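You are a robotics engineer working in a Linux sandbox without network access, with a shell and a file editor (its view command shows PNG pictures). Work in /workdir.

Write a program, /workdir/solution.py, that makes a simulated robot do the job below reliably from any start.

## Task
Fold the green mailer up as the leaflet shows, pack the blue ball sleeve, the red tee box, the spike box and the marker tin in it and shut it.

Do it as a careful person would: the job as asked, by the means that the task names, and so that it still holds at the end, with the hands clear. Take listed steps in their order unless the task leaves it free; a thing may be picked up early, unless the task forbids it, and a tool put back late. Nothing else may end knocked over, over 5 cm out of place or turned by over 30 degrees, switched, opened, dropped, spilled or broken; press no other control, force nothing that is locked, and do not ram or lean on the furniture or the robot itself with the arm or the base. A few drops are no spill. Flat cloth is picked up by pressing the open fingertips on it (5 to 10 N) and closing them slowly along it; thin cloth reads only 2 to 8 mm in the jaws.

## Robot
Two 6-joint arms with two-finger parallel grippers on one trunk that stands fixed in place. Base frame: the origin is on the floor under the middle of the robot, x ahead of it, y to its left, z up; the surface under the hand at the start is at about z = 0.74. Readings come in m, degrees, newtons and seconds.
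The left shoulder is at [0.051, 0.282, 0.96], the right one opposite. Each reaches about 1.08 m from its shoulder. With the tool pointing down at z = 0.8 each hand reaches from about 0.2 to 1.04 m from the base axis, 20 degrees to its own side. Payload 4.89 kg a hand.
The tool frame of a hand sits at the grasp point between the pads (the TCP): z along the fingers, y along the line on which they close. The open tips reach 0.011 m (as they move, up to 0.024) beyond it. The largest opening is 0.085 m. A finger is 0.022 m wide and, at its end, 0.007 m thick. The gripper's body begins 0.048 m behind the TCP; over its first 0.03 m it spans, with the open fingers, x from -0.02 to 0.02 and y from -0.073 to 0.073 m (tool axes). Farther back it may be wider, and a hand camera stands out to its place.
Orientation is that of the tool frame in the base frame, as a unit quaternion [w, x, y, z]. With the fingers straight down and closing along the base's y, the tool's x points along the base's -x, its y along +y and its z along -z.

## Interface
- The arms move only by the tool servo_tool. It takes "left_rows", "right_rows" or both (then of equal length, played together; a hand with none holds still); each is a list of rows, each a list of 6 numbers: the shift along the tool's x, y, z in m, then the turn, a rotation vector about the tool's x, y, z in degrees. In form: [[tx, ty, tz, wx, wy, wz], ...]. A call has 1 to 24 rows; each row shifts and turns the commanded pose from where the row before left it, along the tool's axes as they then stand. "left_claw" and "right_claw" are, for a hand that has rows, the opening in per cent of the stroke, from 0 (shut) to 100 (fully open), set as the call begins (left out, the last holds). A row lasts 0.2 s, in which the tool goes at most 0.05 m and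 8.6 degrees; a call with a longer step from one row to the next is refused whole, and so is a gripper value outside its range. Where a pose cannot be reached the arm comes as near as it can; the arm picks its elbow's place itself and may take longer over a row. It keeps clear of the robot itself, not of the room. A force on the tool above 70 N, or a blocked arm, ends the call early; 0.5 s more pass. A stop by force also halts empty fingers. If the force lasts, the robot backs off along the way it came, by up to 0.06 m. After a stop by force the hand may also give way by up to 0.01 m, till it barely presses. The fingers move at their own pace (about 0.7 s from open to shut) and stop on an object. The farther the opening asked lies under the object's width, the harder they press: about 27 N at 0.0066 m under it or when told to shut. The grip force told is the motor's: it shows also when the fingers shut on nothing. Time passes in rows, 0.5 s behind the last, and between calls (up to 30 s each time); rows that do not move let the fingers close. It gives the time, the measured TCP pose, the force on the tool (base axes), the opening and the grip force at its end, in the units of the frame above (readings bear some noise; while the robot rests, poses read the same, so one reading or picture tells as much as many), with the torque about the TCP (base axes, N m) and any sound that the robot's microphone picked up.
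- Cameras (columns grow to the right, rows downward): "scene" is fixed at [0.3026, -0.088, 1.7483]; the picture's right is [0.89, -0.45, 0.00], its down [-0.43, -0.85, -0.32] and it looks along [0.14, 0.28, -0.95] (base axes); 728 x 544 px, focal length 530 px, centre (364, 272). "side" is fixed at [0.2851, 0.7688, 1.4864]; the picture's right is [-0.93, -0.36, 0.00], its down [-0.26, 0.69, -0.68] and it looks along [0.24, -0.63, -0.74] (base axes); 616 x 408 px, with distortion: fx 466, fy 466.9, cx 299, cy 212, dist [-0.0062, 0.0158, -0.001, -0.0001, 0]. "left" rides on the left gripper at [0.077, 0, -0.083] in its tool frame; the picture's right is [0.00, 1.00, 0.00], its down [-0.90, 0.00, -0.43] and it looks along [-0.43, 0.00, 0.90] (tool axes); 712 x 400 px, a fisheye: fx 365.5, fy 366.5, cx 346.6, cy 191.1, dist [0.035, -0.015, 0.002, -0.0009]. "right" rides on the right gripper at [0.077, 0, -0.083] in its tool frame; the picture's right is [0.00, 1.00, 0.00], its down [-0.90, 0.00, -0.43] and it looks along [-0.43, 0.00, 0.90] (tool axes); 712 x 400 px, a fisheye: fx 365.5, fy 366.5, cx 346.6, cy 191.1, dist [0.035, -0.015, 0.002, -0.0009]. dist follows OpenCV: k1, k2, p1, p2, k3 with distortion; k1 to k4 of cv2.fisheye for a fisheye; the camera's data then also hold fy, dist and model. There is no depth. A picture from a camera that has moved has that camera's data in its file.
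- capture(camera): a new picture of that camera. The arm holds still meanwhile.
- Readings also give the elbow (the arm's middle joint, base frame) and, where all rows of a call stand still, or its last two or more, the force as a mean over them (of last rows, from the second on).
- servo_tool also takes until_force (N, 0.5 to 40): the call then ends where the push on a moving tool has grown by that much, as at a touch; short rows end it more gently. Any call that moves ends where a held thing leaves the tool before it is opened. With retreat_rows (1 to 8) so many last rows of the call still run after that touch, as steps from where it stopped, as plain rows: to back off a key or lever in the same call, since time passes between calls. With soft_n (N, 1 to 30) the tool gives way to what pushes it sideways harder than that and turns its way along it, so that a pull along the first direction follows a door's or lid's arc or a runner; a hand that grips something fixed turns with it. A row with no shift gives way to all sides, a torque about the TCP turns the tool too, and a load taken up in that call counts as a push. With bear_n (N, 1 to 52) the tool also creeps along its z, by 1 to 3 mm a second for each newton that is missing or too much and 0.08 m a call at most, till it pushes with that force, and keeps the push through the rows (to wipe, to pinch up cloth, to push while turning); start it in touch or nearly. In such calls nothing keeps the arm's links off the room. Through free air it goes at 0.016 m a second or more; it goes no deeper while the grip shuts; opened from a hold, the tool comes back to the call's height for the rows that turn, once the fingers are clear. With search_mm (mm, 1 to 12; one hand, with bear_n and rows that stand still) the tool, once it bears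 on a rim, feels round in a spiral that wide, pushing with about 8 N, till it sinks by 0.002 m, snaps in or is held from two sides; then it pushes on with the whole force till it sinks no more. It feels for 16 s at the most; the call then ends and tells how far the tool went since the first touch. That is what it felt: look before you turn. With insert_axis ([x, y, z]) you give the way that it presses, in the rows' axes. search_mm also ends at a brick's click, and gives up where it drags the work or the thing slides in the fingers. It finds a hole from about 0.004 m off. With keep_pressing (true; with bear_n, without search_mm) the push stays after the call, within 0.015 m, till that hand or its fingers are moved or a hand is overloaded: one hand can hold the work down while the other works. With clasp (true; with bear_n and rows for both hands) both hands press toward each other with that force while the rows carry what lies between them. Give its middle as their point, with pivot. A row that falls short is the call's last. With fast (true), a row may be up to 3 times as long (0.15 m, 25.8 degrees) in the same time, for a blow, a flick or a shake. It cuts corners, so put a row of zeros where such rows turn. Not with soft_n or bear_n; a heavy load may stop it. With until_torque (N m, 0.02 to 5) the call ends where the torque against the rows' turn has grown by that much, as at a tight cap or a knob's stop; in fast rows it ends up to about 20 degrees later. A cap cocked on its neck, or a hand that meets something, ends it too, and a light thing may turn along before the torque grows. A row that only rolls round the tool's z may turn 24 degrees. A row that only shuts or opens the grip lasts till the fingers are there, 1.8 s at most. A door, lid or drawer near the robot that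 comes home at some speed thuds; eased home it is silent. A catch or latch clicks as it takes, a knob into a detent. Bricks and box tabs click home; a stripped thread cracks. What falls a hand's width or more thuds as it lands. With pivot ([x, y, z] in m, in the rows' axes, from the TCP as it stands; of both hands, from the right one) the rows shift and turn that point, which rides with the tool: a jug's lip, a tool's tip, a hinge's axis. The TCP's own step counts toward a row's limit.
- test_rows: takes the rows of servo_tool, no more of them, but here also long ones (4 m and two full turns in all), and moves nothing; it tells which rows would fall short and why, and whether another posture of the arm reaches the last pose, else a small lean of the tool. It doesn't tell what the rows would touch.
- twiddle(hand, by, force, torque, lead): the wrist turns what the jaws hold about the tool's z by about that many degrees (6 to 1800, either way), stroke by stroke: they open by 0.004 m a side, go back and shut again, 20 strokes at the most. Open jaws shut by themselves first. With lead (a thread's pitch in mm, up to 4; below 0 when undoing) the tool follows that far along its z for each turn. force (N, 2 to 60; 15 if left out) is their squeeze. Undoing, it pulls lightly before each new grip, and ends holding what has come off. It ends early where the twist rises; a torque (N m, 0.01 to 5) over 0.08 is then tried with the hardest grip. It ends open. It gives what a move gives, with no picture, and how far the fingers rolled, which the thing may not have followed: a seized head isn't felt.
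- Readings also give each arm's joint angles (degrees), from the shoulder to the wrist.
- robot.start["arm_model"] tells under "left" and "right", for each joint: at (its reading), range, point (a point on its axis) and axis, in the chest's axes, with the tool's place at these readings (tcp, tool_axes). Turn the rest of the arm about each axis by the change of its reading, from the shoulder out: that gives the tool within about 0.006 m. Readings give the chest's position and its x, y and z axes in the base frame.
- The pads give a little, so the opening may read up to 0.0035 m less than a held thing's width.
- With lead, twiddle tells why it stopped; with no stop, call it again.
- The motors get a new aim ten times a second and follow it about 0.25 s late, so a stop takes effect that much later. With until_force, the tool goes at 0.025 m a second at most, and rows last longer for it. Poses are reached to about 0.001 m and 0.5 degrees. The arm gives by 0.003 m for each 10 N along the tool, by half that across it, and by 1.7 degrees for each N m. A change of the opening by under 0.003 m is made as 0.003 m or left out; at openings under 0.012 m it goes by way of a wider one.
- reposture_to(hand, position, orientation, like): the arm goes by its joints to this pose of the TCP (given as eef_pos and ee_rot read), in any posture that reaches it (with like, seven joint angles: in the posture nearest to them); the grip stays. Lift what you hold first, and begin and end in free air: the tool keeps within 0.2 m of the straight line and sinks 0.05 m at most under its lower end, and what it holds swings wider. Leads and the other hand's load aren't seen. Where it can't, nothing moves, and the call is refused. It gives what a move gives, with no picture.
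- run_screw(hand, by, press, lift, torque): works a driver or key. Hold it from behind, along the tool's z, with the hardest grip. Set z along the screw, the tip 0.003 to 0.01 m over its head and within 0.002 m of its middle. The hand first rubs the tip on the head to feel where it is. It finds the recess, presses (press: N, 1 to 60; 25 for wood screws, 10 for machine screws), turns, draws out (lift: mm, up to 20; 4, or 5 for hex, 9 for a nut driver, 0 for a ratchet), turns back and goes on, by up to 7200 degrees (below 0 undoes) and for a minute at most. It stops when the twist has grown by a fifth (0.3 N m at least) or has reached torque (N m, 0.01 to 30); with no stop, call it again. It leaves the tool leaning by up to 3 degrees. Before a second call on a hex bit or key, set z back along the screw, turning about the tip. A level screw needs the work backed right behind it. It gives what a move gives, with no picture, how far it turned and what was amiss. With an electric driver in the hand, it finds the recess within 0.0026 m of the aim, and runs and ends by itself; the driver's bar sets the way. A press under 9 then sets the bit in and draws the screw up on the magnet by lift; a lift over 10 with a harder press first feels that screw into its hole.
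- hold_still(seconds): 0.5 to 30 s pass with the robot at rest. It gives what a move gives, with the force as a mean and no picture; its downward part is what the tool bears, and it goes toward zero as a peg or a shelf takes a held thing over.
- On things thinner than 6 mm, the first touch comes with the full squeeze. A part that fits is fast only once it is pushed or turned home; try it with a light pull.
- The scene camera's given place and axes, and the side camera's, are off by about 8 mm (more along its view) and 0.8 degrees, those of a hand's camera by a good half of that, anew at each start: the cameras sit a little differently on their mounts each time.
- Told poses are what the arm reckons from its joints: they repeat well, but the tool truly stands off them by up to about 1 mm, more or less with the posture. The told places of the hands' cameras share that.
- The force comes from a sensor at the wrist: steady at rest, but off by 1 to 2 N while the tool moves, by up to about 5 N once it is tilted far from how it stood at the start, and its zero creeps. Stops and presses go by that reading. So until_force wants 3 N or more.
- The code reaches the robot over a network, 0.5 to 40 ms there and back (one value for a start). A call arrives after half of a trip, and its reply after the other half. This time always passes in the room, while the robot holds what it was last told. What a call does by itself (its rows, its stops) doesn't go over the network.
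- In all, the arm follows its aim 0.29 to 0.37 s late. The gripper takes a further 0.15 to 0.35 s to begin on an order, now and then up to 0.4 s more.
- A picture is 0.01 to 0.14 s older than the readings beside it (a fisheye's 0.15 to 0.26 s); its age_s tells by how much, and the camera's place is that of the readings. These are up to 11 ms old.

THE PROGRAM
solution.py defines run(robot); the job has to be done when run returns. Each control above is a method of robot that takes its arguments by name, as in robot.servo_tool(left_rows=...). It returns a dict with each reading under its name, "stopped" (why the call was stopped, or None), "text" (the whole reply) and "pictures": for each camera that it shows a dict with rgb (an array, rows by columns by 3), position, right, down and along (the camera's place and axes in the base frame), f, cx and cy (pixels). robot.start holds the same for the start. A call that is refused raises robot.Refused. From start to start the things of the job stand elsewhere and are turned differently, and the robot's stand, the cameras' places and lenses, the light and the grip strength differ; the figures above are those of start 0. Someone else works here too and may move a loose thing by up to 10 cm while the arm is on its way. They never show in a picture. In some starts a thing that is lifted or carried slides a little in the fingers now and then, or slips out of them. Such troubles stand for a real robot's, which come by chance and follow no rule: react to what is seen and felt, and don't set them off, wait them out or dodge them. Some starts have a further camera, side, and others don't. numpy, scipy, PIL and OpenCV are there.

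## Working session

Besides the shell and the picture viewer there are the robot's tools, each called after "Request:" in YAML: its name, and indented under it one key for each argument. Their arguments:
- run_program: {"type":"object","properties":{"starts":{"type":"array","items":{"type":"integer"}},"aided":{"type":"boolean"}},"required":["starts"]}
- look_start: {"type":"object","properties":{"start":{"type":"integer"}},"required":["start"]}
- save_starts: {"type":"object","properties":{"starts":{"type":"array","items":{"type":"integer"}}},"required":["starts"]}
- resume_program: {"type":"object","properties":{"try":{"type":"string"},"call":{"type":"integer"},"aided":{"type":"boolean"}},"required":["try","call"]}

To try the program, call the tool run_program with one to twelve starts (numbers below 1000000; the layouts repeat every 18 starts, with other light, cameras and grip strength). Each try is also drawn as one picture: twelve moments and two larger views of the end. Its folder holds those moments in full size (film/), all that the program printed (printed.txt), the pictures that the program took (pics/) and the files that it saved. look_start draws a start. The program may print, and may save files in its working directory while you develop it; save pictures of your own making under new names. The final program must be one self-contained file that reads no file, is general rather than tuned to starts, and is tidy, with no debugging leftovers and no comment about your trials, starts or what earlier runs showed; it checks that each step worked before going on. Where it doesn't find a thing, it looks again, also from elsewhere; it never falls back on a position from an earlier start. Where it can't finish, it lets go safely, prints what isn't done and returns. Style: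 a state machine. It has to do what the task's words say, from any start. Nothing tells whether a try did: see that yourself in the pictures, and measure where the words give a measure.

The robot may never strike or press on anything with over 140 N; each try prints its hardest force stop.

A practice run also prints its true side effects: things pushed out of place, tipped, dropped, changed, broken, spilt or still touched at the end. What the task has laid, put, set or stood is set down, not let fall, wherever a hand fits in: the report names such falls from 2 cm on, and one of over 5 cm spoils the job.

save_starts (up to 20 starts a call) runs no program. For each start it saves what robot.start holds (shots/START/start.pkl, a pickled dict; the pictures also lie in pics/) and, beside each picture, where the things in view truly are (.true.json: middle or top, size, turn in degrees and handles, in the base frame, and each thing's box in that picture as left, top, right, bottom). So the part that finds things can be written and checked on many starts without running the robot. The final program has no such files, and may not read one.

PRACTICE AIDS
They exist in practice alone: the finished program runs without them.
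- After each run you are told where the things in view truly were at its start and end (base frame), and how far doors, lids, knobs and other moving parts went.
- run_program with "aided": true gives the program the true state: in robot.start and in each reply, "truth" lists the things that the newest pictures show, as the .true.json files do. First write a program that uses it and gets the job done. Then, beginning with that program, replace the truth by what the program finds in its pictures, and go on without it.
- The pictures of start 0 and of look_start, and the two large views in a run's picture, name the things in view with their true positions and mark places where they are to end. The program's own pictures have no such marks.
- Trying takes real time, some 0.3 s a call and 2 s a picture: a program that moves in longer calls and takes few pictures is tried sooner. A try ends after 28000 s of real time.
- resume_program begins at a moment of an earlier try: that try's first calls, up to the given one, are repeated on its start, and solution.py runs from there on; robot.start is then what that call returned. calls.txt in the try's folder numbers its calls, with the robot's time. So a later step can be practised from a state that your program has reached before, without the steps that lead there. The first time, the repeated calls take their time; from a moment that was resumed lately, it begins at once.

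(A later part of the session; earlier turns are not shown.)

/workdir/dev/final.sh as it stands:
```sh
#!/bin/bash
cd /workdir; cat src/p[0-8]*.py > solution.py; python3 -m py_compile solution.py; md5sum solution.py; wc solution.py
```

```bash
cd /workdir; dev/final.sh; cp solution.py dev/final_087.py; rm -rf dev/src_087; cp -r src dev/src_087; awk 'length>120' solution.py | wc -l; grep -n "truth\|open(\|pickle\|import" solution.py; python3 -m pyflakes solution.py 2>&1 | head
```

```text
0a9aca8929ddbe5b1d7256be9ab24343  solution.py
 1857 10959 91881 solution.py
0
7:import re
8:from collections import Counter
9:from contextlib import suppress
10:from dataclasses import dataclass, field, replace
11:from itertools import chain
13:import cv2
14:import numpy as np
15:from scipy.ndimage import distance_transform_edt, map_coordinates
16:from scipy.optimize import minimize
17:from scipy.spatial.transform import Rotation
python3.13: No module named pyflakes
```

Request:
run_program:
  starts: [268,252,253,255,257,264,266,261,256,259,263,267]

```text
start 268: the program ran to its end; ended at 874 s after 581 calls; force stops 1, the hardest at 70 N; side effects: none; picture: runs/087_start268/film.png
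truly, at the start (base frame, m): green mailer middle [0.356, 0.176, 0.741], turned -124.0 degrees; blue ball sleeve middle [0.525, -0.218, 0.772], turned -90.0 degrees; green mailer inside top [0.36, 0.174, 0.743], turned -124.0 degrees; red tee box middle [0.447, -0.218, 0.76], turned -90.0 degrees; spike box middle [0.37, -0.174, 0.762], turned -90.0 degrees; marker tin middle [0.371, -0.265, 0.759], turned -90.0 degrees; mailer leaflet middle [0.822, 0.179, 0.873], turned -97.0 degrees; prize goods board middle [0.447, -0.218, 0.744], turned -90.0 degrees; green mailer left lid wing middle [0.568, 0.171, 0.741], turned to 0.0 degrees (shut 90.0, open 0.0); green mailer left back ear middle [0.498, 0.228, 0.741], turned to 0.0 degrees (shut 90.0, open 0.0); green mailer left inner wall middle [0.473, 0.348, 0.741], turned to 0.0 degrees (shut 90.0, open 0.0); green mailer left wall top middle [0.452, 0.318, 0.741], turned to 0.0 degrees (shut 90.0, open 0.0); green mailer tuck flap middle [0.574, 0.029, 0.741], turned to -0.0 degrees (shut 90.0, open 0.0); green mailer right lid wing middle [0.44, -0.018, 0.741], turned to 0.0 degrees (shut 90.0, open 0.0); green mailer lid middle [0.504, 0.076, 0.741], turned to -0.0 degrees (shut 90.0, open 0.0); green mailer left outer wall middle [0.432, 0.288, 0.741], turned to -0.0 degrees (shut 90.0, open 0.0)
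truly, at the end (base frame, m): green mailer middle [0.423, 0.171, 0.741], turned -93.0 degrees; blue ball sleeve middle [0.454, 0.167, 0.766], turned -93.0 degrees; green mailer inside top [0.427, 0.17, 0.743], turned -93.0 degrees; red tee box middle [0.408, 0.207, 0.78], turned -91.0 degrees; spike box middle [0.402, 0.217, 0.756], turned -90.0 degrees; marker tin middle [0.4, 0.145, 0.753], turned -89.0 degrees; green mailer left wall top middle [0.428, 0.268, 0.809], turned to 85.6 degrees (shut 90.0, open 0.0); green mailer right wall top middle [0.418, 0.073, 0.809], turned to 86.4 degrees (shut 90.0, open 0.0); green mailer left outer wall middle [0.428, 0.271, 0.775], turned to 89.6 degrees (shut 90.0, open 0.0); green mailer right outer wall middle [0.418, 0.07, 0.775], turned to 89.6 degrees (shut 90.0, open 0.0); green mailer left lid wing middle [0.429, 0.258, 0.781], turned to 93.4 degrees (shut 90.0, open 0.0); green mailer right front ear middle [0.387, 0.075, 0.774], turned to 89.5 degrees (shut 90.0, open 0.0); green mailer left inner wall middle [0.428, 0.264, 0.776], turned to 93.8 degrees (shut 90.0, open 0.0); green mailer left front ear middle [0.396, 0.27, 0.774], turned to 89.5 degrees (shut 90.0, open 0.0); green mailer right lid wing middle [0.42, 0.082, 0.781], turned to 92.6 degrees (shut 90.0, open 0.0); green mailer right inner wall middle [0.419, 0.077, 0.776], turned to 93.0 degrees (shut 90.0, open 0.0)
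truly, parts that move: green mailer left lid wing turns from 90 (shut) to 0 (open) degrees: 0 at the start, 0 to 157.4 on the way, 93.4 at the end; green mailer left back ear turns from 90 (shut) to 0 (open) degrees: 0 at the start, -30.2 to 152.7 on the way, 89.5 at the end; green mailer left inner wall turns from 90 (shut) to 0 (open) degrees: 0 at the start, 0 to 110.6 on the way, 93.8 at the end; green mailer left wall top turns from 90 (shut) to 0 (open) degrees: 0 at the start, -0.6 to 88.4 on the way, 85.6 at the end; green mailer tuck flap turns from 90 (shut) to 0 (open) degrees: -0 at the start, -38.3 to 119.1 on the way, 88.2 at the end; green mailer right lid wing turns from 90 (shut) to 0 (open) degrees: 0 at the start, 0 to 156.2 on the way, 92.6 at the end; green mailer lid turns from 90 (shut) to 0 (open) degrees: -0 at the start, -45.8 to 91.4 on the way, 91.4 at the end; green mailer left outer wall turns from 90 (shut) to 0 (open) degrees: -0 at the start, -0.5 to 90.4 on the way, 89.6 at the end
crease the back: the mailer has been moved
spike box: the fingers land on the spike box
The mailer is folded, packed and shut.

start 252: the program ran to its end; ended at 798 s after 496 calls; force stops 0; side effects: none; picture: runs/087_start252/film.png
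truly, at the start (base frame, m): green mailer middle [0.405, 0.245, 0.741], turned -118.0 degrees; blue ball sleeve middle [0.54, -0.038, 0.772], turned -6.0 degrees; green mailer inside top [0.408, 0.243, 0.743], turned -118.0 degrees; red tee box middle [0.531, -0.115, 0.76], turned -6.0 degrees; spike box middle [0.478, -0.187, 0.762], turned -6.0 degrees; marker tin middle [0.568, -0.197, 0.759], turned -6.0 degrees; prize goods board middle [0.531, -0.115, 0.744], turned -6.0 degrees; green mailer left lid wing middle [0.616, 0.263, 0.741], turned to 0.0 degrees (shut 90.0, open 0.0); green mailer left back ear middle [0.54, 0.312, 0.741], turned to 0.0 degrees (shut 90.0, open 0.0); green mailer lid middle [0.563, 0.162, 0.741], turned to -0.0 degrees (shut 90.0, open 0.0); green mailer back wall middle [0.484, 0.203, 0.741], turned to -0.0 degrees (shut 90.0, open 0.0); green mailer tuck flap middle [0.638, 0.122, 0.741], turned to -0.0 degrees (shut 90.0, open 0.0); green mailer right lid wing middle [0.509, 0.06, 0.741], turned to 0.0 degrees (shut 90.0, open 0.0); green mailer left outer wall middle [0.467, 0.364, 0.741], turned to -0.0 degrees (shut 90.0, open 0.0); green mailer left wall top middle [0.484, 0.396, 0.741], turned to 0.0 degrees (shut 90.0, open 0.0); green mailer left inner wall middle [0.501, 0.428, 0.741], turned to 0.0 degrees (shut 90.0, open 0.0)
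truly, at the end (base frame, m): green mailer middle [0.479, 0.338, 0.741], turned -86.0 degrees; blue ball sleeve middle [0.51, 0.341, 0.766], turned 94.0 degrees; green mailer inside top [0.483, 0.339, 0.743], turned -86.0 degrees; red tee box middle [0.46, 0.375, 0.78], turned 94.0 degrees; spike box middle [0.455, 0.381, 0.756], turned -85.0 degrees; marker tin middle [0.46, 0.312, 0.753], turned -5.0 degrees; green mailer right wall top middle [0.486, 0.241, 0.809], turned to 88.4 degrees (shut 90.0, open 0.0); green mailer left wall top middle [0.472, 0.436, 0.809], turned to 89.7 degrees (shut 90.0, open 0.0); green mailer right outer wall middle [0.486, 0.238, 0.775], turned to 89.6 degrees (shut 90.0, open 0.0); green mailer left outer wall middle [0.472, 0.439, 0.775], turned to 89.6 degrees (shut 90.0, open 0.0); green mailer right front ear middle [0.454, 0.239, 0.774], turned to 89.5 degrees (shut 90.0, open 0.0); green mailer right lid wing middle [0.486, 0.25, 0.781], turned to 92.8 degrees (shut 90.0, open 0.0); green mailer left lid wing middle [0.474, 0.426, 0.781], turned to 92.9 degrees (shut 90.0, open 0.0); green mailer left front ear middle [0.44, 0.434, 0.774], turned to 89.5 degrees (shut 90.0, open 0.0); green mailer right inner wall middle [0.485, 0.245, 0.776], turned to 91.0 degrees (shut 90.0, open 0.0); green mailer left inner wall middle [0.472, 0.432, 0.776], turned to 89.7 degrees (shut 90.0, open 0.0)
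truly, parts that move: green mailer left lid wing turns from 90 (shut) to 0 (open) degrees: 0 at the start, 0 to 156.5 on the way, 92.9 at the end; green mailer left back ear turns from 90 (shut) to 0 (open) degrees: 0 at the start, -13.1 to 152.6 on the way, 89.5 at the end; green mailer lid turns from 90 (shut) to 0 (open) degrees: -0 at the start, -46.7 to 91.5 on the way, 91.4 at the end; green mailer back wall turns from 90 (shut) to 0 (open) degrees: -0 at the start, -0 to 148.5 on the way, 91 at the end; green mailer tuck flap turns from 90 (shut) to 0 (open) degrees: -0 at the start, -38.3 to 121.6 on the way, 88.2 at the end; green mailer right lid wing turns from 90 (shut) to 0 (open) degrees: 0 at the start, -0.6 to 156.4 on the way, 92.8 at the end; green mailer left outer wall turns from 90 (shut) to 0 (open) degrees: -0 at the start, -0.5 to 90 on the way, 89.6 at the end; green mailer left wall top turns from 90 (shut) to 0 (open) degrees: 0 at the start, -0.5 to 98.3 on the way, 89.7 at the end
The mailer is folded, packed and shut.

start 253: the program ran to its end; ended at 790 s after 497 calls; force stops 0; side effects: none; picture: runs/087_start253/film.png
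truly, at the start (base frame, m): green mailer middle [0.414, 0.267, 0.741], turned -76.0 degrees; blue ball sleeve middle [0.357, -0.177, 0.772], turned 96.0 degrees; green mailer inside top [0.418, 0.268, 0.743], turned -76.0 degrees; red tee box middle [0.434, -0.168, 0.76], turned 96.0 degrees; spike box middle [0.516, -0.205, 0.762], turned 96.0 degrees; marker tin middle [0.506, -0.114, 0.759], turned 96.0 degrees; green mailer lid middle [0.587, 0.31, 0.741], turned to -0.0 degrees (shut 90.0, open 0.0); green mailer right lid wing middle [0.615, 0.199, 0.741], turned to 0.0 degrees (shut 90.0, open 0.0); green mailer back wall middle [0.502, 0.289, 0.741], turned to -0.0 degrees (shut 90.0, open 0.0); green mailer right back ear middle [0.53, 0.169, 0.741], turned to 0.0 degrees (shut 90.0, open 0.0); green mailer tuck flap middle [0.669, 0.331, 0.741], turned to -0.0 degrees (shut 90.0, open 0.0); green mailer left lid wing middle [0.56, 0.421, 0.741], turned to 0.0 degrees (shut 90.0, open 0.0); green mailer left back ear middle [0.47, 0.407, 0.741], turned to 0.0 degrees (shut 90.0, open 0.0); green mailer right outer wall middle [0.447, 0.136, 0.741], turned to -0.0 degrees (shut 90.0, open 0.0); prize goods board middle [0.434, -0.168, 0.744], turned 96.0 degrees; green mailer right wall top middle [0.456, 0.1, 0.741], turned to 0.0 degrees (shut 90.0, open 0.0)
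truly, at the end (base frame, m): green mailer middle [0.453, 0.229, 0.741], turned -106.0 degrees; blue ball sleeve middle [0.482, 0.219, 0.766], turned 74.0 degrees; green mailer inside top [0.457, 0.227, 0.743], turned -106.0 degrees; red tee box middle [0.449, 0.265, 0.78], turned 74.0 degrees; spike box middle [0.45, 0.275, 0.756], turned 75.0 degrees; marker tin middle [0.427, 0.208, 0.753], turned 98.0 degrees; green mailer left wall top middle [0.48, 0.322, 0.809], turned to 85.0 degrees (shut 90.0, open 0.0); green mailer right wall top middle [0.425, 0.135, 0.809], turned to 87.7 degrees (shut 90.0, open 0.0); green mailer left outer wall middle [0.481, 0.326, 0.775], turned to 89.6 degrees (shut 90.0, open 0.0); green mailer right outer wall middle [0.424, 0.132, 0.775], turned to 89.6 degrees (shut 90.0, open 0.0); green mailer left lid wing middle [0.479, 0.313, 0.781], turned to 92.4 degrees (shut 90.0, open 0.0); green mailer left front ear middle [0.45, 0.331, 0.774], turned to 89.5 degrees (shut 90.0, open 0.0); green mailer right front ear middle [0.395, 0.144, 0.774], turned to 89.5 degrees (shut 90.0, open 0.0); green mailer right lid wing middle [0.429, 0.143, 0.781], turned to 92.2 degrees (shut 90.0, open 0.0); green mailer left inner wall middle [0.479, 0.319, 0.776], turned to 94.4 degrees (shut 90.0, open 0.0); green mailer right inner wall middle [0.426, 0.138, 0.776], turned to 91.7 degrees (shut 90.0, open 0.0)
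truly, parts that move: green mailer lid turns from 90 (shut) to 0 (open) degrees: -0 at the start, -47.7 to 91.4 on the way, 91.4 at the end; green mailer right lid wing turns from 90 (shut) to 0 (open) degrees: 0 at the start, -0.3 to 155.4 on the way, 92.2 at the end; green mailer back wall turns from 90 (shut) to 0 (open) degrees: -0 at the start, -0 to 148.6 on the way, 91 at the end; green mailer right back ear turns from 90 (shut) to 0 (open) degrees: 0 at the start, -29.4 to 152 on the way, 89.5 at the end; green mailer tuck flap turns from 90 (shut) to 0 (open) degrees: -0 at the start, -38.4 to 115.9 on the way, 88.2 at the end; green mailer left lid wing turns from 90 (shut) to 0 (open) degrees: 0 at the start, 0 to 155.7 on the way, 92.4 at the end; green mailer left back ear turns from 90 (shut) to 0 (open) degrees: 0 at the start, -13.3 to 151.5 on the way, 89.5 at the end; green mailer right outer wall turns from 90 (shut) to 0 (open) degrees: -0 at the start, -0.2 to 90.4 on the way, 89.6 at the end
The mailer is folded, packed and shut.

start 255: the program ran to its end; ended at 810 s after 504 calls; force stops 0; side effects: none; picture: runs/087_start255/film.png
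truly, at the start (base frame, m): green mailer middle [0.351, 0.211, 0.741], turned -108.0 degrees; blue ball sleeve middle [0.539, -0.109, 0.772], turned -82.0 degrees; green mailer inside top [0.355, 0.209, 0.743], turned -108.0 degrees; red tee box middle [0.462, -0.119, 0.76], turned -82.0 degrees; spike box middle [0.38, -0.085, 0.762], turned -82.0 degrees; marker tin middle [0.392, -0.175, 0.759], turned -82.0 degrees; green mailer left lid wing middle [0.556, 0.263, 0.741], turned to 0.0 degrees (shut 90.0, open 0.0); prize goods board middle [0.462, -0.119, 0.744], turned -82.0 degrees; green mailer tuck flap middle [0.601, 0.128, 0.741], turned to -0.0 degrees (shut 90.0, open 0.0); mailer leaflet middle [0.879, 0.145, 0.873], turned -91.0 degrees; green mailer lid middle [0.52, 0.155, 0.741], turned to -0.0 degrees (shut 90.0, open 0.0); green mailer left back ear middle [0.473, 0.299, 0.741], turned to 0.0 degrees (shut 90.0, open 0.0); green mailer right lid wing middle [0.484, 0.046, 0.741], turned to 0.0 degrees (shut 90.0, open 0.0); green mailer back wall middle [0.436, 0.182, 0.741], turned to -0.0 degrees (shut 90.0, open 0.0); green mailer left outer wall middle [0.393, 0.338, 0.741], turned to -0.0 degrees (shut 90.0, open 0.0); green mailer left wall top middle [0.405, 0.373, 0.741], turned to 0.0 degrees (shut 90.0, open 0.0)
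truly, at the end (base frame, m): green mailer middle [0.478, 0.295, 0.741], turned -97.0 degrees; blue ball sleeve middle [0.508, 0.29, 0.766], turned -97.0 degrees; green mailer inside top [0.482, 0.294, 0.743], turned -97.0 degrees; red tee box middle [0.468, 0.33, 0.78], turned -97.0 degrees; spike box middle [0.463, 0.342, 0.756], turned -96.0 degrees; marker tin middle [0.455, 0.271, 0.753], turned -82.0 degrees; green mailer left wall top middle [0.49, 0.392, 0.809], turned to 88.2 degrees (shut 90.0, open 0.0); green mailer right wall top middle [0.465, 0.198, 0.809], turned to 87.1 degrees (shut 90.0, open 0.0); green mailer left outer wall middle [0.49, 0.395, 0.775], turned to 89.6 degrees (shut 90.0, open 0.0); green mailer right outer wall middle [0.465, 0.195, 0.775], turned to 89.6 degrees (shut 90.0, open 0.0); green mailer left lid wing middle [0.49, 0.383, 0.781], turned to 91.3 degrees (shut 90.0, open 0.0); green mailer left front ear middle [0.459, 0.396, 0.774], turned to 89.5 degrees (shut 90.0, open 0.0); green mailer right front ear middle [0.434, 0.202, 0.774], turned to 89.5 degrees (shut 90.0, open 0.0); green mailer right lid wing middle [0.468, 0.207, 0.781], turned to 92.9 degrees (shut 90.0, open 0.0); green mailer left inner wall middle [0.49, 0.388, 0.776], turned to 91.2 degrees (shut 90.0, open 0.0); green mailer right inner wall middle [0.466, 0.202, 0.776], turned to 92.3 degrees (shut 90.0, open 0.0)
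truly, parts that move: green mailer left lid wing turns from 90 (shut) to 0 (open) degrees: 0 at the start, 0 to 154 on the way, 91.3 at the end; green mailer tuck flap turns from 90 (shut) to 0 (open) degrees: -0 at the start, -38.7 to 116.6 on the way, 88.2 at the end; green mailer lid turns from 90 (shut) to 0 (open) degrees: -0 at the start, -47.7 to 91.4 on the way, 91.4 at the end; green mailer left back ear turns from 90 (shut) to 0 (open) degrees: 0 at the start, -15.2 to 152.9 on the way, 89.5 at the end; green mailer right lid wing turns from 90 (shut) to 0 (open) degrees: 0 at the start, -0.9 to 156.5 on the way, 92.9 at the end; green mailer back wall turns from 90 (shut) to 0 (open) degrees: -0 at the start, -0 to 149.6 on the way, 91 at the end; green mailer left outer wall turns from 90 (shut) to 0 (open) degrees: -0 at the start, -0.2 to 90.1 on the way, 89.6 at the end; green mailer left wall top turns from 90 (shut) to 0 (open) degrees: 0 at the start, -0.5 to 97.9 on the way, 88.2 at the end
The mailer is folded, packed and shut.

start 257: the program ran to its end; ended at 762 s after 463 calls; force stops 0; side effects: none; picture: runs/087_start257/film.png
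truly, at the start (base frame, m): green mailer middle [0.448, 0.218, 0.741], turned -102.0 degrees; blue ball sleeve middle [0.356, -0.271, 0.772], turned 88.0 degrees; green mailer inside top [0.452, 0.217, 0.743], turned -102.0 degrees; red tee box middle [0.434, -0.274, 0.76], turned 88.0 degrees; spike box middle [0.509, -0.322, 0.762], turned 88.0 degrees; marker tin middle [0.513, -0.231, 0.759], turned 88.0 degrees; prize goods board middle [0.434, -0.274, 0.744], turned 88.0 degrees; green mailer right back ear middle [0.511, 0.08, 0.741], turned to 0.0 degrees (shut 90.0, open 0.0); green mailer right lid wing middle [0.6, 0.07, 0.741], turned to 0.0 degrees (shut 90.0, open 0.0); green mailer back wall middle [0.537, 0.2, 0.741], turned to -0.0 degrees (shut 90.0, open 0.0); green mailer lid middle [0.623, 0.182, 0.741], turned to -0.0 degrees (shut 90.0, open 0.0); green mailer right outer wall middle [0.421, 0.086, 0.741], turned to -0.0 degrees (shut 90.0, open 0.0); green mailer right wall top middle [0.414, 0.05, 0.741], turned to 0.0 degrees (shut 90.0, open 0.0); green mailer tuck flap middle [0.706, 0.165, 0.741], turned to -0.0 degrees (shut 90.0, open 0.0); green mailer right inner wall middle [0.407, 0.015, 0.741], turned to 0.0 degrees (shut 90.0, open 0.0); green mailer left lid wing middle [0.646, 0.294, 0.741], turned to 0.0 degrees (shut 90.0, open 0.0)
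truly, at the end (base frame, m): green mailer middle [0.455, 0.225, 0.741], turned -104.0 degrees; blue ball sleeve middle [0.485, 0.217, 0.766], turned 76.0 degrees; green mailer inside top [0.459, 0.224, 0.743], turned -104.0 degrees; red tee box middle [0.448, 0.262, 0.78], turned 77.0 degrees; spike box middle [0.446, 0.274, 0.756], turned 77.0 degrees; marker tin middle [0.429, 0.206, 0.753], turned 88.0 degrees; green mailer right wall top middle [0.431, 0.13, 0.809], turned to 89.1 degrees (shut 90.0, open 0.0); green mailer left wall top middle [0.478, 0.32, 0.809], turned to 87.0 degrees (shut 90.0, open 0.0); green mailer right outer wall middle [0.431, 0.127, 0.775], turned to 89.6 degrees (shut 90.0, open 0.0); green mailer left outer wall middle [0.479, 0.323, 0.775], turned to 89.6 degrees (shut 90.0, open 0.0); green mailer right lid wing middle [0.435, 0.138, 0.781], turned to 90.9 degrees (shut 90.0, open 0.0); green mailer left lid wing middle [0.478, 0.31, 0.781], turned to 92.8 degrees (shut 90.0, open 0.0); green mailer right front ear middle [0.401, 0.138, 0.774], turned to 89.5 degrees (shut 90.0, open 0.0); green mailer left front ear middle [0.448, 0.327, 0.774], turned to 89.5 degrees (shut 90.0, open 0.0); green mailer left inner wall middle [0.477, 0.316, 0.776], turned to 92.4 degrees (shut 90.0, open 0.0); green mailer right inner wall middle [0.432, 0.134, 0.776], turned to 90.3 degrees (shut 90.0, open 0.0)
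truly, parts that move: green mailer right back ear turns from 90 (shut) to 0 (open) degrees: 0 at the start, -27.9 to 151 on the way, 89.5 at the end; green mailer right lid wing turns from 90 (shut) to 0 (open) degrees: 0 at the start, 0 to 153.4 on the way, 90.9 at the end; green mailer back wall turns from 90 (shut) to 0 (open) degrees: -0 at the start, -0 to 148.3 on the way, 91 at the end; green mailer lid turns from 90 (shut) to 0 (open) degrees: -0 at the start, -47.9 to 91.4 on the way, 91.4 at the end; green mailer right outer wall turns from 90 (shut) to 0 (open) degrees: -0 at the start, -0.7 to 90.4 on the way, 89.6 at the end; green mailer right wall top turns from 90 (shut) to 0 (open) degrees: 0 at the start, -0.5 to 97.8 on the way, 89.1 at the end; green mailer tuck flap turns from 90 (shut) to 0 (open) degrees: -0 at the start, -38.1 to 117.5 on the way, 88.2 at the end; green mailer right inner wall turns from 90 (shut) to 0 (open) degrees: 0 at the start, 0 to 110.9 on the way, 90.3 at the end
The mailer is folded, packed and shut.

start 264: the program ran to its end; ended at 844 s after 519 calls; force stops 0; side effects: none; picture: runs/087_start264/film.png
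truly, at the start (base frame, m): green mailer middle [0.408, 0.099, 0.741], turned -85.0 degrees; blue ball sleeve middle [0.39, -0.316, 0.772], turned 127.0 degrees; green mailer inside top [0.412, 0.099, 0.743], turned -85.0 degrees; red tee box middle [0.452, -0.269, 0.76], turned 127.0 degrees; spike box middle [0.541, -0.258, 0.762], turned 127.0 degrees; marker tin middle [0.485, -0.185, 0.759], turned 127.0 degrees; green mailer lid middle [0.586, 0.115, 0.741], turned to -0.0 degrees (shut 90.0, open 0.0); green mailer tuck flap middle [0.671, 0.122, 0.741], turned to -0.0 degrees (shut 90.0, open 0.0); green mailer right lid wing middle [0.596, 0.001, 0.741], turned to 0.0 degrees (shut 90.0, open 0.0); prize goods board middle [0.452, -0.269, 0.744], turned 127.0 degrees; mailer leaflet middle [0.833, 0.102, 0.873], turned -76.0 degrees; green mailer back wall middle [0.498, 0.107, 0.741], turned to -0.0 degrees (shut 90.0, open 0.0); green mailer right back ear middle [0.507, -0.015, 0.741], turned to 0.0 degrees (shut 90.0, open 0.0); green mailer left lid wing middle [0.576, 0.228, 0.741], turned to 0.0 degrees (shut 90.0, open 0.0); green mailer left back ear middle [0.486, 0.229, 0.741], turned to 0.0 degrees (shut 90.0, open 0.0); green mailer right outer wall middle [0.42, -0.035, 0.741], turned to -0.0 degrees (shut 90.0, open 0.0)
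truly, at the end (base frame, m): green mailer middle [0.409, 0.125, 0.741], turned -102.0 degrees; blue ball sleeve middle [0.439, 0.12, 0.766], turned -102.0 degrees; green mailer inside top [0.413, 0.125, 0.743], turned -102.0 degrees; red tee box middle [0.401, 0.163, 0.78], turned -101.0 degrees; spike box middle [0.398, 0.175, 0.756], turned 79.0 degrees; marker tin middle [0.385, 0.106, 0.753], turned 128.0 degrees; green mailer right wall top middle [0.389, 0.03, 0.809], turned to 87.3 degrees (shut 90.0, open 0.0); green mailer left wall top middle [0.429, 0.221, 0.808], turned to 92.6 degrees (shut 90.0, open 0.0); green mailer right outer wall middle [0.389, 0.026, 0.775], turned to 89.6 degrees (shut 90.0, open 0.0); green mailer left outer wall middle [0.43, 0.224, 0.775], turned to 89.6 degrees (shut 90.0, open 0.0); green mailer right front ear middle [0.358, 0.036, 0.774], turned to 89.5 degrees (shut 90.0, open 0.0); green mailer right lid wing middle [0.393, 0.039, 0.781], turned to 93.0 degrees (shut 90.0, open 0.0); green mailer left lid wing middle [0.429, 0.212, 0.781], turned to 92.6 degrees (shut 90.0, open 0.0); green mailer left front ear middle [0.398, 0.227, 0.774], turned to 89.5 degrees (shut 90.0, open 0.0); green mailer right inner wall middle [0.39, 0.033, 0.776], turned to 92.1 degrees (shut 90.0, open 0.0); green mailer left inner wall middle [0.428, 0.217, 0.775], turned to 86.8 degrees (shut 90.0, open 0.0)
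truly, parts that move: green mailer lid turns from 90 (shut) to 0 (open) degrees: -0 at the start, -46.2 to 91.4 on the way, 91.4 at the end; green mailer tuck flap turns from 90 (shut) to 0 (open) degrees: -0 at the start, -38.5 to 121.6 on the way, 88.2 at the end; green mailer right lid wing turns from 90 (shut) to 0 (open) degrees: 0 at the start, -0.8 to 156.8 on the way, 93 at the end; green mailer back wall turns from 90 (shut) to 0 (open) degrees: -0 at the start, -0 to 148.6 on the way, 91 at the end; green mailer right back ear turns from 90 (shut) to 0 (open) degrees: 0 at the start, -29.1 to 156.3 on the way, 89.5 at the end; green mailer left lid wing turns from 90 (shut) to 0 (open) degrees: 0 at the start, 0 to 155.9 on the way, 92.6 at the end; green mailer left back ear turns from 90 (shut) to 0 (open) degrees: 0 at the start, -13.3 to 152.9 on the way, 89.5 at the end; green mailer right outer wall turns from 90 (shut) to 0 (open) degrees: -0 at the start, -1.5 to 90.4 on the way, 89.6 at the end
ball sleeve: the grip slipped
The mailer is folded, packed and shut.

start 266: the program ran to its end; ended at 801 s after 499 calls; force stops 0; side effects: none; picture: runs/087_start266/film.png
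truly, at the start (base frame, m): green mailer middle [0.358, 0.204, 0.741], turned -77.0 degrees; blue ball sleeve middle [0.53, -0.075, 0.772], turned -62.0 degrees; green mailer inside top [0.361, 0.205, 0.743], turned -77.0 degrees; red tee box middle [0.461, -0.112, 0.76], turned -62.0 degrees; spike box middle [0.372, -0.108, 0.762], turned -62.0 degrees; marker tin middle [0.415, -0.188, 0.759], turned -62.0 degrees; green mailer tuck flap middle [0.614, 0.265, 0.741], turned to -0.0 degrees (shut 90.0, open 0.0); prize goods board middle [0.461, -0.112, 0.744], turned -62.0 degrees; green mailer lid middle [0.531, 0.245, 0.741], turned to -0.0 degrees (shut 90.0, open 0.0); green mailer right lid wing middle [0.558, 0.134, 0.741], turned to 0.0 degrees (shut 90.0, open 0.0); green mailer back wall middle [0.445, 0.225, 0.741], turned to -0.0 degrees (shut 90.0, open 0.0); green mailer left lid wing middle [0.505, 0.356, 0.741], turned to 0.0 degrees (shut 90.0, open 0.0); mailer leaflet middle [0.867, 0.242, 0.873], turned -89.0 degrees; green mailer right back ear middle [0.472, 0.105, 0.741], turned to 0.0 degrees (shut 90.0, open 0.0); green mailer left back ear middle [0.416, 0.344, 0.741], turned to 0.0 degrees (shut 90.0, open 0.0); green mailer right inner wall middle [0.406, 0.002, 0.741], turned to 0.0 degrees (shut 90.0, open 0.0)
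truly, at the end (base frame, m): green mailer middle [0.499, 0.317, 0.741], turned -94.0 degrees; blue ball sleeve middle [0.53, 0.315, 0.766], turned -94.0 degrees; green mailer inside top [0.503, 0.317, 0.743], turned -94.0 degrees; red tee box middle [0.487, 0.353, 0.78], turned -93.0 degrees; spike box middle [0.483, 0.362, 0.756], turned -93.0 degrees; marker tin middle [0.476, 0.291, 0.753], turned -62.0 degrees; green mailer left wall top middle [0.505, 0.414, 0.809], turned to 87.5 degrees (shut 90.0, open 0.0); green mailer right wall top middle [0.493, 0.219, 0.809], turned to 86.7 degrees (shut 90.0, open 0.0); green mailer left outer wall middle [0.505, 0.418, 0.775], turned to 89.6 degrees (shut 90.0, open 0.0); green mailer right outer wall middle [0.492, 0.216, 0.775], turned to 89.6 degrees (shut 90.0, open 0.0); green mailer left lid wing middle [0.506, 0.405, 0.781], turned to 93.3 degrees (shut 90.0, open 0.0); green mailer left front ear middle [0.473, 0.416, 0.774], turned to 89.5 degrees (shut 90.0, open 0.0); green mailer left inner wall middle [0.505, 0.411, 0.776], turned to 91.8 degrees (shut 90.0, open 0.0); green mailer right front ear middle [0.461, 0.221, 0.774], turned to 89.5 degrees (shut 90.0, open 0.0); green mailer right lid wing middle [0.495, 0.229, 0.781], turned to 92.7 degrees (shut 90.0, open 0.0); green mailer right inner wall middle [0.493, 0.223, 0.776], turned to 92.7 degrees (shut 90.0, open 0.0)
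truly, parts that move: green mailer tuck flap turns from 90 (shut) to 0 (open) degrees: -0 at the start, -38.3 to 121.8 on the way, 88.3 at the end; green mailer lid turns from 90 (shut) to 0 (open) degrees: -0 at the start, -47.6 to 91.3 on the way, 91.3 at the end; green mailer right lid wing turns from 90 (shut) to 0 (open) degrees: 0 at the start, -0.3 to 156.2 on the way, 92.7 at the end; green mailer back wall turns from 90 (shut) to 0 (open) degrees: -0 at the start, -0 to 149 on the way, 91.1 at the end; green mailer left lid wing turns from 90 (shut) to 0 (open) degrees: 0 at the start, 0 to 156.9 on the way, 93.3 at the end; green mailer right back ear turns from 90 (shut) to 0 (open) degrees: 0 at the start, -31 to 153.9 on the way, 89.5 at the end; green mailer left back ear turns from 90 (shut) to 0 (open) degrees: 0 at the start, -14.2 to 153.9 on the way, 89.5 at the end; green mailer right inner wall turns from 90 (shut) to 0 (open) degrees: 0 at the start, 0 to 109.6 on the way, 92.7 at the end
The mailer is folded, packed and shut.

start 261: the program ran to its end; ended at 960 s after 616 calls; force stops 0; side effects: none; picture: runs/087_start261/film.png
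truly, at the start (base frame, m): green mailer middle [0.772, 0.101, 0.741], turned -166.0 degrees; blue ball sleeve middle [0.442, -0.01, 0.772], turned 36.0 degrees; green mailer inside top [0.773, 0.097, 0.743], turned -166.0 degrees; red tee box middle [0.488, -0.073, 0.76], turned 36.0 degrees; spike box middle [0.498, -0.161, 0.762], turned 36.0 degrees; marker tin middle [0.571, -0.107, 0.759], turned 36.0 degrees; green mailer right front ear middle [0.631, 0.156, 0.741], turned to -0.0 degrees (shut 90.0, open 0.0); green mailer right lid wing middle [0.706, -0.101, 0.741], turned to 0.0 degrees (shut 90.0, open 0.0); green mailer front wall middle [0.749, 0.188, 0.741], turned to 0.0 degrees (shut 90.0, open 0.0); green mailer tuck flap middle [0.837, -0.154, 0.741], turned to -0.0 degrees (shut 90.0, open 0.0); green mailer right wall top middle [0.606, 0.058, 0.741], turned to 0.0 degrees (shut 90.0, open 0.0); green mailer right outer wall middle [0.641, 0.067, 0.741], turned to -0.0 degrees (shut 90.0, open 0.0); green mailer right inner wall middle [0.571, 0.049, 0.741], turned to 0.0 degrees (shut 90.0, open 0.0); prize goods board middle [0.488, -0.073, 0.744], turned 36.0 degrees; green mailer lid middle [0.816, -0.072, 0.741], turned to -0.0 degrees (shut 90.0, open 0.0); green mailer right back ear middle [0.675, -0.016, 0.741], turned to 0.0 degrees (shut 90.0, open 0.0)
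truly, at the end (base frame, m): green mailer middle [0.673, 0.053, 0.741], turned -93.0 degrees; blue ball sleeve middle [0.704, 0.048, 0.766], turned 87.0 degrees; green mailer inside top [0.677, 0.053, 0.743], turned -93.0 degrees; red tee box middle [0.66, 0.089, 0.78], turned 88.0 degrees; spike box middle [0.658, 0.099, 0.756], turned -92.0 degrees; marker tin middle [0.65, 0.029, 0.753], turned 35.0 degrees; green mailer left wall top middle [0.678, 0.15, 0.809], turned to 88.7 degrees (shut 90.0, open 0.0); green mailer right wall top middle [0.668, -0.045, 0.809], turned to 86.4 degrees (shut 90.0, open 0.0); green mailer left outer wall middle [0.678, 0.154, 0.775], turned to 89.6 degrees (shut 90.0, open 0.0); green mailer right outer wall middle [0.668, -0.048, 0.775], turned to 89.6 degrees (shut 90.0, open 0.0); green mailer right front ear middle [0.637, -0.043, 0.774], turned to 89.5 degrees (shut 90.0, open 0.0); green mailer left lid wing middle [0.679, 0.141, 0.781], turned to 92.5 degrees (shut 90.0, open 0.0); green mailer right lid wing middle [0.67, -0.035, 0.781], turned to 93.4 degrees (shut 90.0, open 0.0); green mailer left front ear middle [0.646, 0.152, 0.774], turned to 89.5 degrees (shut 90.0, open 0.0); green mailer right inner wall middle [0.668, -0.041, 0.776], turned to 92.9 degrees (shut 90.0, open 0.0); green mailer left inner wall middle [0.677, 0.147, 0.776], turned to 90.7 degrees (shut 90.0, open 0.0)
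truly, parts that move: green mailer right front ear turns from 90 (shut) to 0 (open) degrees: -0 at the start, -24.5 to 159.4 on the way, 89.5 at the end; green mailer right lid wing turns from 90 (shut) to 0 (open) degrees: 0 at the start, 0 to 157.3 on the way, 93.4 at the end; green mailer front wall turns from 90 (shut) to 0 (open) degrees: 0 at the start, 0 to 146.9 on the way, 89.3 at the end; green mailer tuck flap turns from 90 (shut) to 0 (open) degrees: -0 at the start, -36.9 to 120.9 on the way, 88.3 at the end; green mailer right wall top turns from 90 (shut) to 0 (open) degrees: 0 at the start, -0.5 to 97.3 on the way, 86.4 at the end; green mailer right outer wall turns from 90 (shut) to 0 (open) degrees: -0 at the start, -1.1 to 90.4 on the way, 89.6 at the end; green mailer right inner wall turns from 90 (shut) to 0 (open) degrees: 0 at the start, 0 to 109.1 on the way, 92.9 at the end; green mailer lid turns from 90 (shut) to 0 (open) degrees: -0 at the start, -45.9 to 91.4 on the way, 91.4 at the end
tee box: the fingers closed to 32.4 mm in place of 39
tee box: the grip slipped
tee box: the tee box is no longer there
The mailer is folded, packed and shut.

start 256: the program ran to its end; ended at 813 s after 527 calls; force stops 0; side effects: none; picture: runs/087_start256/film.png
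truly, at the start (base frame, m): green mailer middle [0.429, 0.252, 0.741], turned -90.0 degrees; blue ball sleeve middle [0.549, -0.045, 0.772], turned -19.0 degrees; green mailer inside top [0.433, 0.252, 0.743], turned -90.0 degrees; red tee box middle [0.524, -0.119, 0.76], turned -19.0 degrees; spike box middle [0.457, -0.178, 0.762], turned -19.0 degrees; marker tin middle [0.543, -0.207, 0.759], turned -19.0 degrees; green mailer left lid wing middle [0.607, 0.367, 0.741], turned to 0.0 degrees (shut 90.0, open 0.0); green mailer left back ear middle [0.517, 0.375, 0.741], turned to 0.0 degrees (shut 90.0, open 0.0); green mailer lid middle [0.608, 0.253, 0.741], turned to -0.0 degrees (shut 90.0, open 0.0); green mailer back wall middle [0.519, 0.252, 0.741], turned to -0.0 degrees (shut 90.0, open 0.0); prize goods board middle [0.524, -0.119, 0.744], turned -19.0 degrees; green mailer tuck flap middle [0.692, 0.253, 0.741], turned to -0.0 degrees (shut 90.0, open 0.0); green mailer left outer wall middle [0.429, 0.387, 0.741], turned to -0.0 degrees (shut 90.0, open 0.0); green mailer left wall top middle [0.428, 0.423, 0.741], turned to 0.0 degrees (shut 90.0, open 0.0); green mailer left inner wall middle [0.428, 0.46, 0.741], turned to 0.0 degrees (shut 90.0, open 0.0); mailer leaflet middle [0.863, 0.317, 0.873], turned -69.0 degrees
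truly, at the end (base frame, m): green mailer middle [0.423, 0.131, 0.741], turned -124.0 degrees; blue ball sleeve middle [0.448, 0.112, 0.766], turned 56.0 degrees; green mailer inside top [0.427, 0.128, 0.743], turned -124.0 degrees; red tee box middle [0.432, 0.165, 0.78], turned 56.0 degrees; spike box middle [0.433, 0.178, 0.756], turned -123.0 degrees; marker tin middle [0.39, 0.121, 0.753], turned -24.0 degrees; green mailer right wall top middle [0.369, 0.05, 0.809], turned to 89.7 degrees (shut 90.0, open 0.0); green mailer left wall top middle [0.478, 0.212, 0.809], turned to 83.3 degrees (shut 90.0, open 0.0); green mailer right outer wall middle [0.367, 0.047, 0.775], turned to 89.6 degrees (shut 90.0, open 0.0); green mailer left outer wall middle [0.48, 0.215, 0.775], turned to 89.6 degrees (shut 90.0, open 0.0); green mailer right lid wing middle [0.375, 0.056, 0.781], turned to 92.0 degrees (shut 90.0, open 0.0); green mailer right front ear middle [0.343, 0.067, 0.774], turned to 89.5 degrees (shut 90.0, open 0.0); green mailer left lid wing middle [0.474, 0.203, 0.781], turned to 92.6 degrees (shut 90.0, open 0.0); green mailer left inner wall middle [0.476, 0.209, 0.776], turned to 96.1 degrees (shut 90.0, open 0.0); green mailer left front ear middle [0.452, 0.229, 0.774], turned to 89.5 degrees (shut 90.0, open 0.0); green mailer right inner wall middle [0.371, 0.053, 0.776], turned to 89.7 degrees (shut 90.0, open 0.0)
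truly, parts that move: green mailer left lid wing turns from 90 (shut) to 0 (open) degrees: 0 at the start, 0 to 156.2 on the way, 92.6 at the end; green mailer left back ear turns from 90 (shut) to 0 (open) degrees: 0 at the start, -13.2 to 151.9 on the way, 89.5 at the end; green mailer lid turns from 90 (shut) to 0 (open) degrees: -0 at the start, -46.7 to 91.4 on the way, 91.4 at the end; green mailer back wall turns from 90 (shut) to 0 (open) degrees: -0 at the start, -0 to 148.5 on the way, 91 at the end; green mailer tuck flap turns from 90 (shut) to 0 (open) degrees: -0 at the start, -38.6 to 122.4 on the way, 88.2 at the end; green mailer left outer wall turns from 90 (shut) to 0 (open) degrees: -0 at the start, -0.3 to 90.1 on the way, 89.6 at the end; green mailer left wall top turns from 90 (shut) to 0 (open) degrees: 0 at the start, -0.5 to 84.2 on the way, 83.3 at the end; green mailer left inner wall turns from 90 (shut) to 0 (open) degrees: 0 at the start, 0 to 110 on the way, 96.1 at the end
marker tin: the fingers closed to 39.6 mm in place of 47
The mailer is folded, packed and shut.

start 259: the program ran to its end; ended at 781 s after 477 calls; force stops 0; side effects: none; picture: runs/087_start259/film.png
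truly, at the start (base frame, m): green mailer middle [0.51, 0.203, 0.741], turned -98.0 degrees; blue ball sleeve middle [0.462, -0.123, 0.772], turned 2.0 degrees; green mailer inside top [0.514, 0.202, 0.743], turned -98.0 degrees; red tee box middle [0.466, -0.201, 0.76], turned 2.0 degrees; spike box middle [0.424, -0.28, 0.762], turned 2.0 degrees; marker tin middle [0.515, -0.276, 0.759], turned 2.0 degrees; green mailer back wall middle [0.599, 0.189, 0.741], turned to -0.0 degrees (shut 90.0, open 0.0); green mailer lid middle [0.686, 0.176, 0.741], turned to -0.0 degrees (shut 90.0, open 0.0); green mailer left back ear middle [0.616, 0.311, 0.741], turned to 0.0 degrees (shut 90.0, open 0.0); green mailer left lid wing middle [0.703, 0.29, 0.741], turned to 0.0 degrees (shut 90.0, open 0.0); green mailer right back ear middle [0.58, 0.068, 0.741], turned to 0.0 degrees (shut 90.0, open 0.0); green mailer left outer wall middle [0.53, 0.336, 0.741], turned to -0.0 degrees (shut 90.0, open 0.0); green mailer right lid wing middle [0.67, 0.063, 0.741], turned to 0.0 degrees (shut 90.0, open 0.0); green mailer tuck flap middle [0.77, 0.164, 0.741], turned to -0.0 degrees (shut 90.0, open 0.0); green mailer left wall top middle [0.535, 0.372, 0.741], turned to 0.0 degrees (shut 90.0, open 0.0); green mailer right outer wall middle [0.49, 0.07, 0.741], turned to -0.0 degrees (shut 90.0, open 0.0)
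truly, at the end (base frame, m): green mailer middle [0.544, 0.225, 0.741], turned -107.0 degrees; blue ball sleeve middle [0.573, 0.215, 0.766], turned 73.0 degrees; green mailer inside top [0.548, 0.224, 0.743], turned -107.0 degrees; red tee box middle [0.539, 0.264, 0.78], turned 74.0 degrees; spike box middle [0.537, 0.275, 0.756], turned -106.0 degrees; marker tin middle [0.518, 0.207, 0.753], turned 2.0 degrees; green mailer right wall top middle [0.516, 0.132, 0.809], turned to 88.0 degrees (shut 90.0, open 0.0); green mailer left wall top middle [0.572, 0.319, 0.809], turned to 89.2 degrees (shut 90.0, open 0.0); green mailer right outer wall middle [0.515, 0.128, 0.775], turned to 89.6 degrees (shut 90.0, open 0.0); green mailer left outer wall middle [0.573, 0.322, 0.775], turned to 89.6 degrees (shut 90.0, open 0.0); green mailer right front ear middle [0.485, 0.141, 0.774], turned to 89.5 degrees (shut 90.0, open 0.0); green mailer right lid wing middle [0.52, 0.141, 0.781], turned to 93.7 degrees (shut 90.0, open 0.0); green mailer right inner wall middle [0.517, 0.135, 0.776], turned to 91.4 degrees (shut 90.0, open 0.0); green mailer left lid wing middle [0.571, 0.31, 0.781], turned to 91.7 degrees (shut 90.0, open 0.0); green mailer left front ear middle [0.541, 0.328, 0.774], turned to 89.5 degrees (shut 90.0, open 0.0); green mailer left inner wall middle [0.571, 0.315, 0.776], turned to 90.1 degrees (shut 90.0, open 0.0)
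truly, parts that move: green mailer back wall turns from 90 (shut) to 0 (open) degrees: -0 at the start, -0 to 147.9 on the way, 90.9 at the end; green mailer lid turns from 90 (shut) to 0 (open) degrees: -0 at the start, -46.8 to 91.5 on the way, 91.5 at the end; green mailer left back ear turns from 90 (shut) to 0 (open) degrees: 0 at the start, -12.3 to 152.8 on the way, 89.5 at the end; green mailer left lid wing turns from 90 (shut) to 0 (open) degrees: 0 at the start, 0 to 154.6 on the way, 91.7 at the end; green mailer right back ear turns from 90 (shut) to 0 (open) degrees: 0 at the start, -27.8 to 156.3 on the way, 89.5 at the end; green mailer left outer wall turns from 90 (shut) to 0 (open) degrees: -0 at the start, -0.4 to 90 on the way, 89.6 at the end; green mailer right lid wing turns from 90 (shut) to 0 (open) degrees: 0 at the start, 0 to 157.9 on the way, 93.7 at the end; green mailer tuck flap turns from 90 (shut) to 0 (open) degrees: -0 at the start, -38 to 122.7 on the way, 88.1 at the end
The mailer is folded, packed and shut.

start 263: the program ran to its end; ended at 790 s after 497 calls; force stops 0; side effects: none; picture: runs/087_start263/film.png
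truly, at the start (base frame, m): green mailer middle [0.376, 0.224, 0.741], turned -86.0 degrees; blue ball sleeve middle [0.504, -0.124, 0.772], turned -83.0 degrees; green mailer inside top [0.38, 0.224, 0.743], turned -86.0 degrees; red tee box middle [0.427, -0.133, 0.76], turned -83.0 degrees; spike box middle [0.345, -0.098, 0.762], turned -83.0 degrees; marker tin middle [0.356, -0.188, 0.759], turned -83.0 degrees; green mailer lid middle [0.554, 0.235, 0.741], turned to -0.0 degrees (shut 90.0, open 0.0); green mailer back wall middle [0.466, 0.229, 0.741], turned to -0.0 degrees (shut 90.0, open 0.0); green mailer right lid wing middle [0.561, 0.121, 0.741], turned to 0.0 degrees (shut 90.0, open 0.0); green mailer right back ear middle [0.472, 0.107, 0.741], turned to 0.0 degrees (shut 90.0, open 0.0); green mailer tuck flap middle [0.638, 0.24, 0.741], turned to -0.0 degrees (shut 90.0, open 0.0); green mailer left lid wing middle [0.547, 0.349, 0.741], turned to 0.0 degrees (shut 90.0, open 0.0); green mailer left back ear middle [0.456, 0.352, 0.741], turned to 0.0 degrees (shut 90.0, open 0.0); green mailer right outer wall middle [0.384, 0.089, 0.741], turned to -0.0 degrees (shut 90.0, open 0.0); green mailer right wall top middle [0.387, 0.053, 0.741], turned to 0.0 degrees (shut 90.0, open 0.0); green mailer right inner wall middle [0.389, 0.016, 0.741], turned to 0.0 degrees (shut 90.0, open 0.0)
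truly, at the end (base frame, m): green mailer middle [0.498, 0.272, 0.741], turned -100.0 degrees; blue ball sleeve middle [0.528, 0.267, 0.766], turned -100.0 degrees; green mailer inside top [0.502, 0.272, 0.743], turned -100.0 degrees; red tee box middle [0.49, 0.309, 0.78], turned -101.0 degrees; spike box middle [0.487, 0.319, 0.756], turned -99.0 degrees; marker tin middle [0.474, 0.25, 0.753], turned -84.0 degrees; green mailer left wall top middle [0.514, 0.369, 0.809], turned to 89.1 degrees (shut 90.0, open 0.0); green mailer right wall top middle [0.481, 0.176, 0.809], turned to 89.2 degrees (shut 90.0, open 0.0); green mailer left outer wall middle [0.515, 0.372, 0.775], turned to 89.6 degrees (shut 90.0, open 0.0); green mailer right outer wall middle [0.481, 0.173, 0.775], turned to 89.6 degrees (shut 90.0, open 0.0); green mailer left lid wing middle [0.514, 0.36, 0.781], turned to 91.9 degrees (shut 90.0, open 0.0); green mailer left front ear middle [0.483, 0.374, 0.774], turned to 89.5 degrees (shut 90.0, open 0.0); green mailer left inner wall middle [0.514, 0.365, 0.776], turned to 90.3 degrees (shut 90.0, open 0.0); green mailer right front ear middle [0.45, 0.182, 0.774], turned to 89.5 degrees (shut 90.0, open 0.0); green mailer right lid wing middle [0.484, 0.185, 0.781], turned to 92.8 degrees (shut 90.0, open 0.0); green mailer right inner wall middle [0.482, 0.18, 0.776], turned to 90.2 degrees (shut 90.0, open 0.0)
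truly, parts that move: green mailer lid turns from 90 (shut) to 0 (open) degrees: -0 at the start, -46.6 to 91.4 on the way, 91.4 at the end; green mailer back wall turns from 90 (shut) to 0 (open) degrees: -0 at the start, -0 to 148.2 on the way, 91 at the end; green mailer right lid wing turns from 90 (shut) to 0 (open) degrees: 0 at the start, -0.7 to 156.4 on the way, 92.8 at the end; green mailer right back ear turns from 90 (shut) to 0 (open) degrees: 0 at the start, -27.8 to 154.7 on the way, 89.5 at the end; green mailer tuck flap turns from 90 (shut) to 0 (open) degrees: -0 at the start, -38.1 to 121.3 on the way, 88.2 at the end; green mailer left lid wing turns from 90 (shut) to 0 (open) degrees: 0 at the start, 0 to 154.9 on the way, 91.9 at the end; green mailer left back ear turns from 90 (shut) to 0 (open) degrees: 0 at the start, -12.6 to 150.9 on the way, 89.5 at the end; green mailer right outer wall turns from 90 (shut) to 0 (open) degrees: -0 at the start, -0.9 to 90.4 on the way, 89.6 at the end
The mailer is folded, packed and shut.

start 267: the program ran to its end; ended at 783 s after 480 calls; force stops 1, the hardest at 70 N; side effects: none; picture: runs/087_start267/film.png
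truly, at the start (base frame, m): green mailer middle [0.433, 0.178, 0.741], turned -137.0 degrees; blue ball sleeve middle [0.485, -0.168, 0.772], turned -98.0 degrees; green mailer inside top [0.435, 0.175, 0.743], turned -137.0 degrees; red tee box middle [0.408, -0.158, 0.76], turned -98.0 degrees; spike box middle [0.338, -0.102, 0.762], turned -98.0 degrees; marker tin middle [0.325, -0.192, 0.759], turned -98.0 degrees; green mailer left outer wall middle [0.531, 0.27, 0.741], turned to -0.0 degrees (shut 90.0, open 0.0); green mailer left back ear middle [0.583, 0.198, 0.741], turned to 0.0 degrees (shut 90.0, open 0.0); green mailer left wall top middle [0.557, 0.296, 0.741], turned to 0.0 degrees (shut 90.0, open 0.0); green mailer back wall middle [0.494, 0.112, 0.741], turned to -0.0 degrees (shut 90.0, open 0.0); green mailer left inner wall middle [0.584, 0.32, 0.741], turned to 0.0 degrees (shut 90.0, open 0.0); green mailer left front ear middle [0.461, 0.327, 0.741], turned to -0.0 degrees (shut 90.0, open 0.0); green mailer left lid wing middle [0.638, 0.126, 0.741], turned to 0.0 degrees (shut 90.0, open 0.0); green mailer front wall middle [0.371, 0.244, 0.741], turned to 0.0 degrees (shut 90.0, open 0.0); green mailer lid middle [0.555, 0.048, 0.741], turned to -0.0 degrees (shut 90.0, open 0.0); green mailer right back ear middle [0.404, 0.03, 0.741], turned to 0.0 degrees (shut 90.0, open 0.0)
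truly, at the end (base frame, m): green mailer middle [0.456, 0.246, 0.741], turned -104.0 degrees; blue ball sleeve middle [0.487, 0.239, 0.766], turned -104.0 degrees; green mailer inside top [0.46, 0.245, 0.743], turned -104.0 degrees; red tee box middle [0.45, 0.285, 0.78], turned -103.0 degrees; spike box middle [0.448, 0.294, 0.756], turned -102.0 degrees; marker tin middle [0.428, 0.227, 0.753], turned -96.0 degrees; green mailer right wall top middle [0.433, 0.151, 0.809], turned to 87.4 degrees (shut 90.0, open 0.0); green mailer left wall top middle [0.479, 0.341, 0.809], turned to 84.0 degrees (shut 90.0, open 0.0); green mailer right outer wall middle [0.433, 0.147, 0.775], turned to 89.6 degrees (shut 90.0, open 0.0); green mailer left outer wall middle [0.48, 0.344, 0.775], turned to 89.6 degrees (shut 90.0, open 0.0); green mailer right front ear middle [0.403, 0.158, 0.774], turned to 89.5 degrees (shut 90.0, open 0.0); green mailer right lid wing middle [0.437, 0.159, 0.781], turned to 91.8 degrees (shut 90.0, open 0.0); green mailer right inner wall middle [0.434, 0.154, 0.776], turned to 92.0 degrees (shut 90.0, open 0.0); green mailer left lid wing middle [0.479, 0.331, 0.781], turned to 92.6 degrees (shut 90.0, open 0.0); green mailer left front ear middle [0.448, 0.348, 0.774], turned to 89.5 degrees (shut 90.0, open 0.0); green mailer left inner wall middle [0.478, 0.337, 0.776], turned to 95.3 degrees (shut 90.0, open 0.0)
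truly, parts that move: green mailer left outer wall turns from 90 (shut) to 0 (open) degrees: -0 at the start, -0.2 to 90 on the way, 89.6 at the end; green mailer left back ear turns from 90 (shut) to 0 (open) degrees: 0 at the start, -18.7 to 152.3 on the way, 89.5 at the end; green mailer left wall top turns from 90 (shut) to 0 (open) degrees: 0 at the start, -0.5 to 91.1 on the way, 84 at the end; green mailer back wall turns from 90 (shut) to 0 (open) degrees: -0 at the start, -0 to 151.1 on the way, 90.9 at the end; green mailer left inner wall turns from 90 (shut) to 0 (open) degrees: 0 at the start, 0 to 109.8 on the way, 95.3 at the end; green mailer left front ear turns from 90 (shut) to 0 (open) degrees: -0 at the start, -27.8 to 159.1 on the way, 89.5 at the end; green mailer left lid wing turns from 90 (shut) to 0 (open) degrees: 0 at the start, 0 to 156 on the way, 92.6 at the end; green mailer front wall turns from 90 (shut) to 0 (open) degrees: 0 at the start, 0 to 148.5 on the way, 89.4 at the end
The mailer is folded, packed and shut.
```

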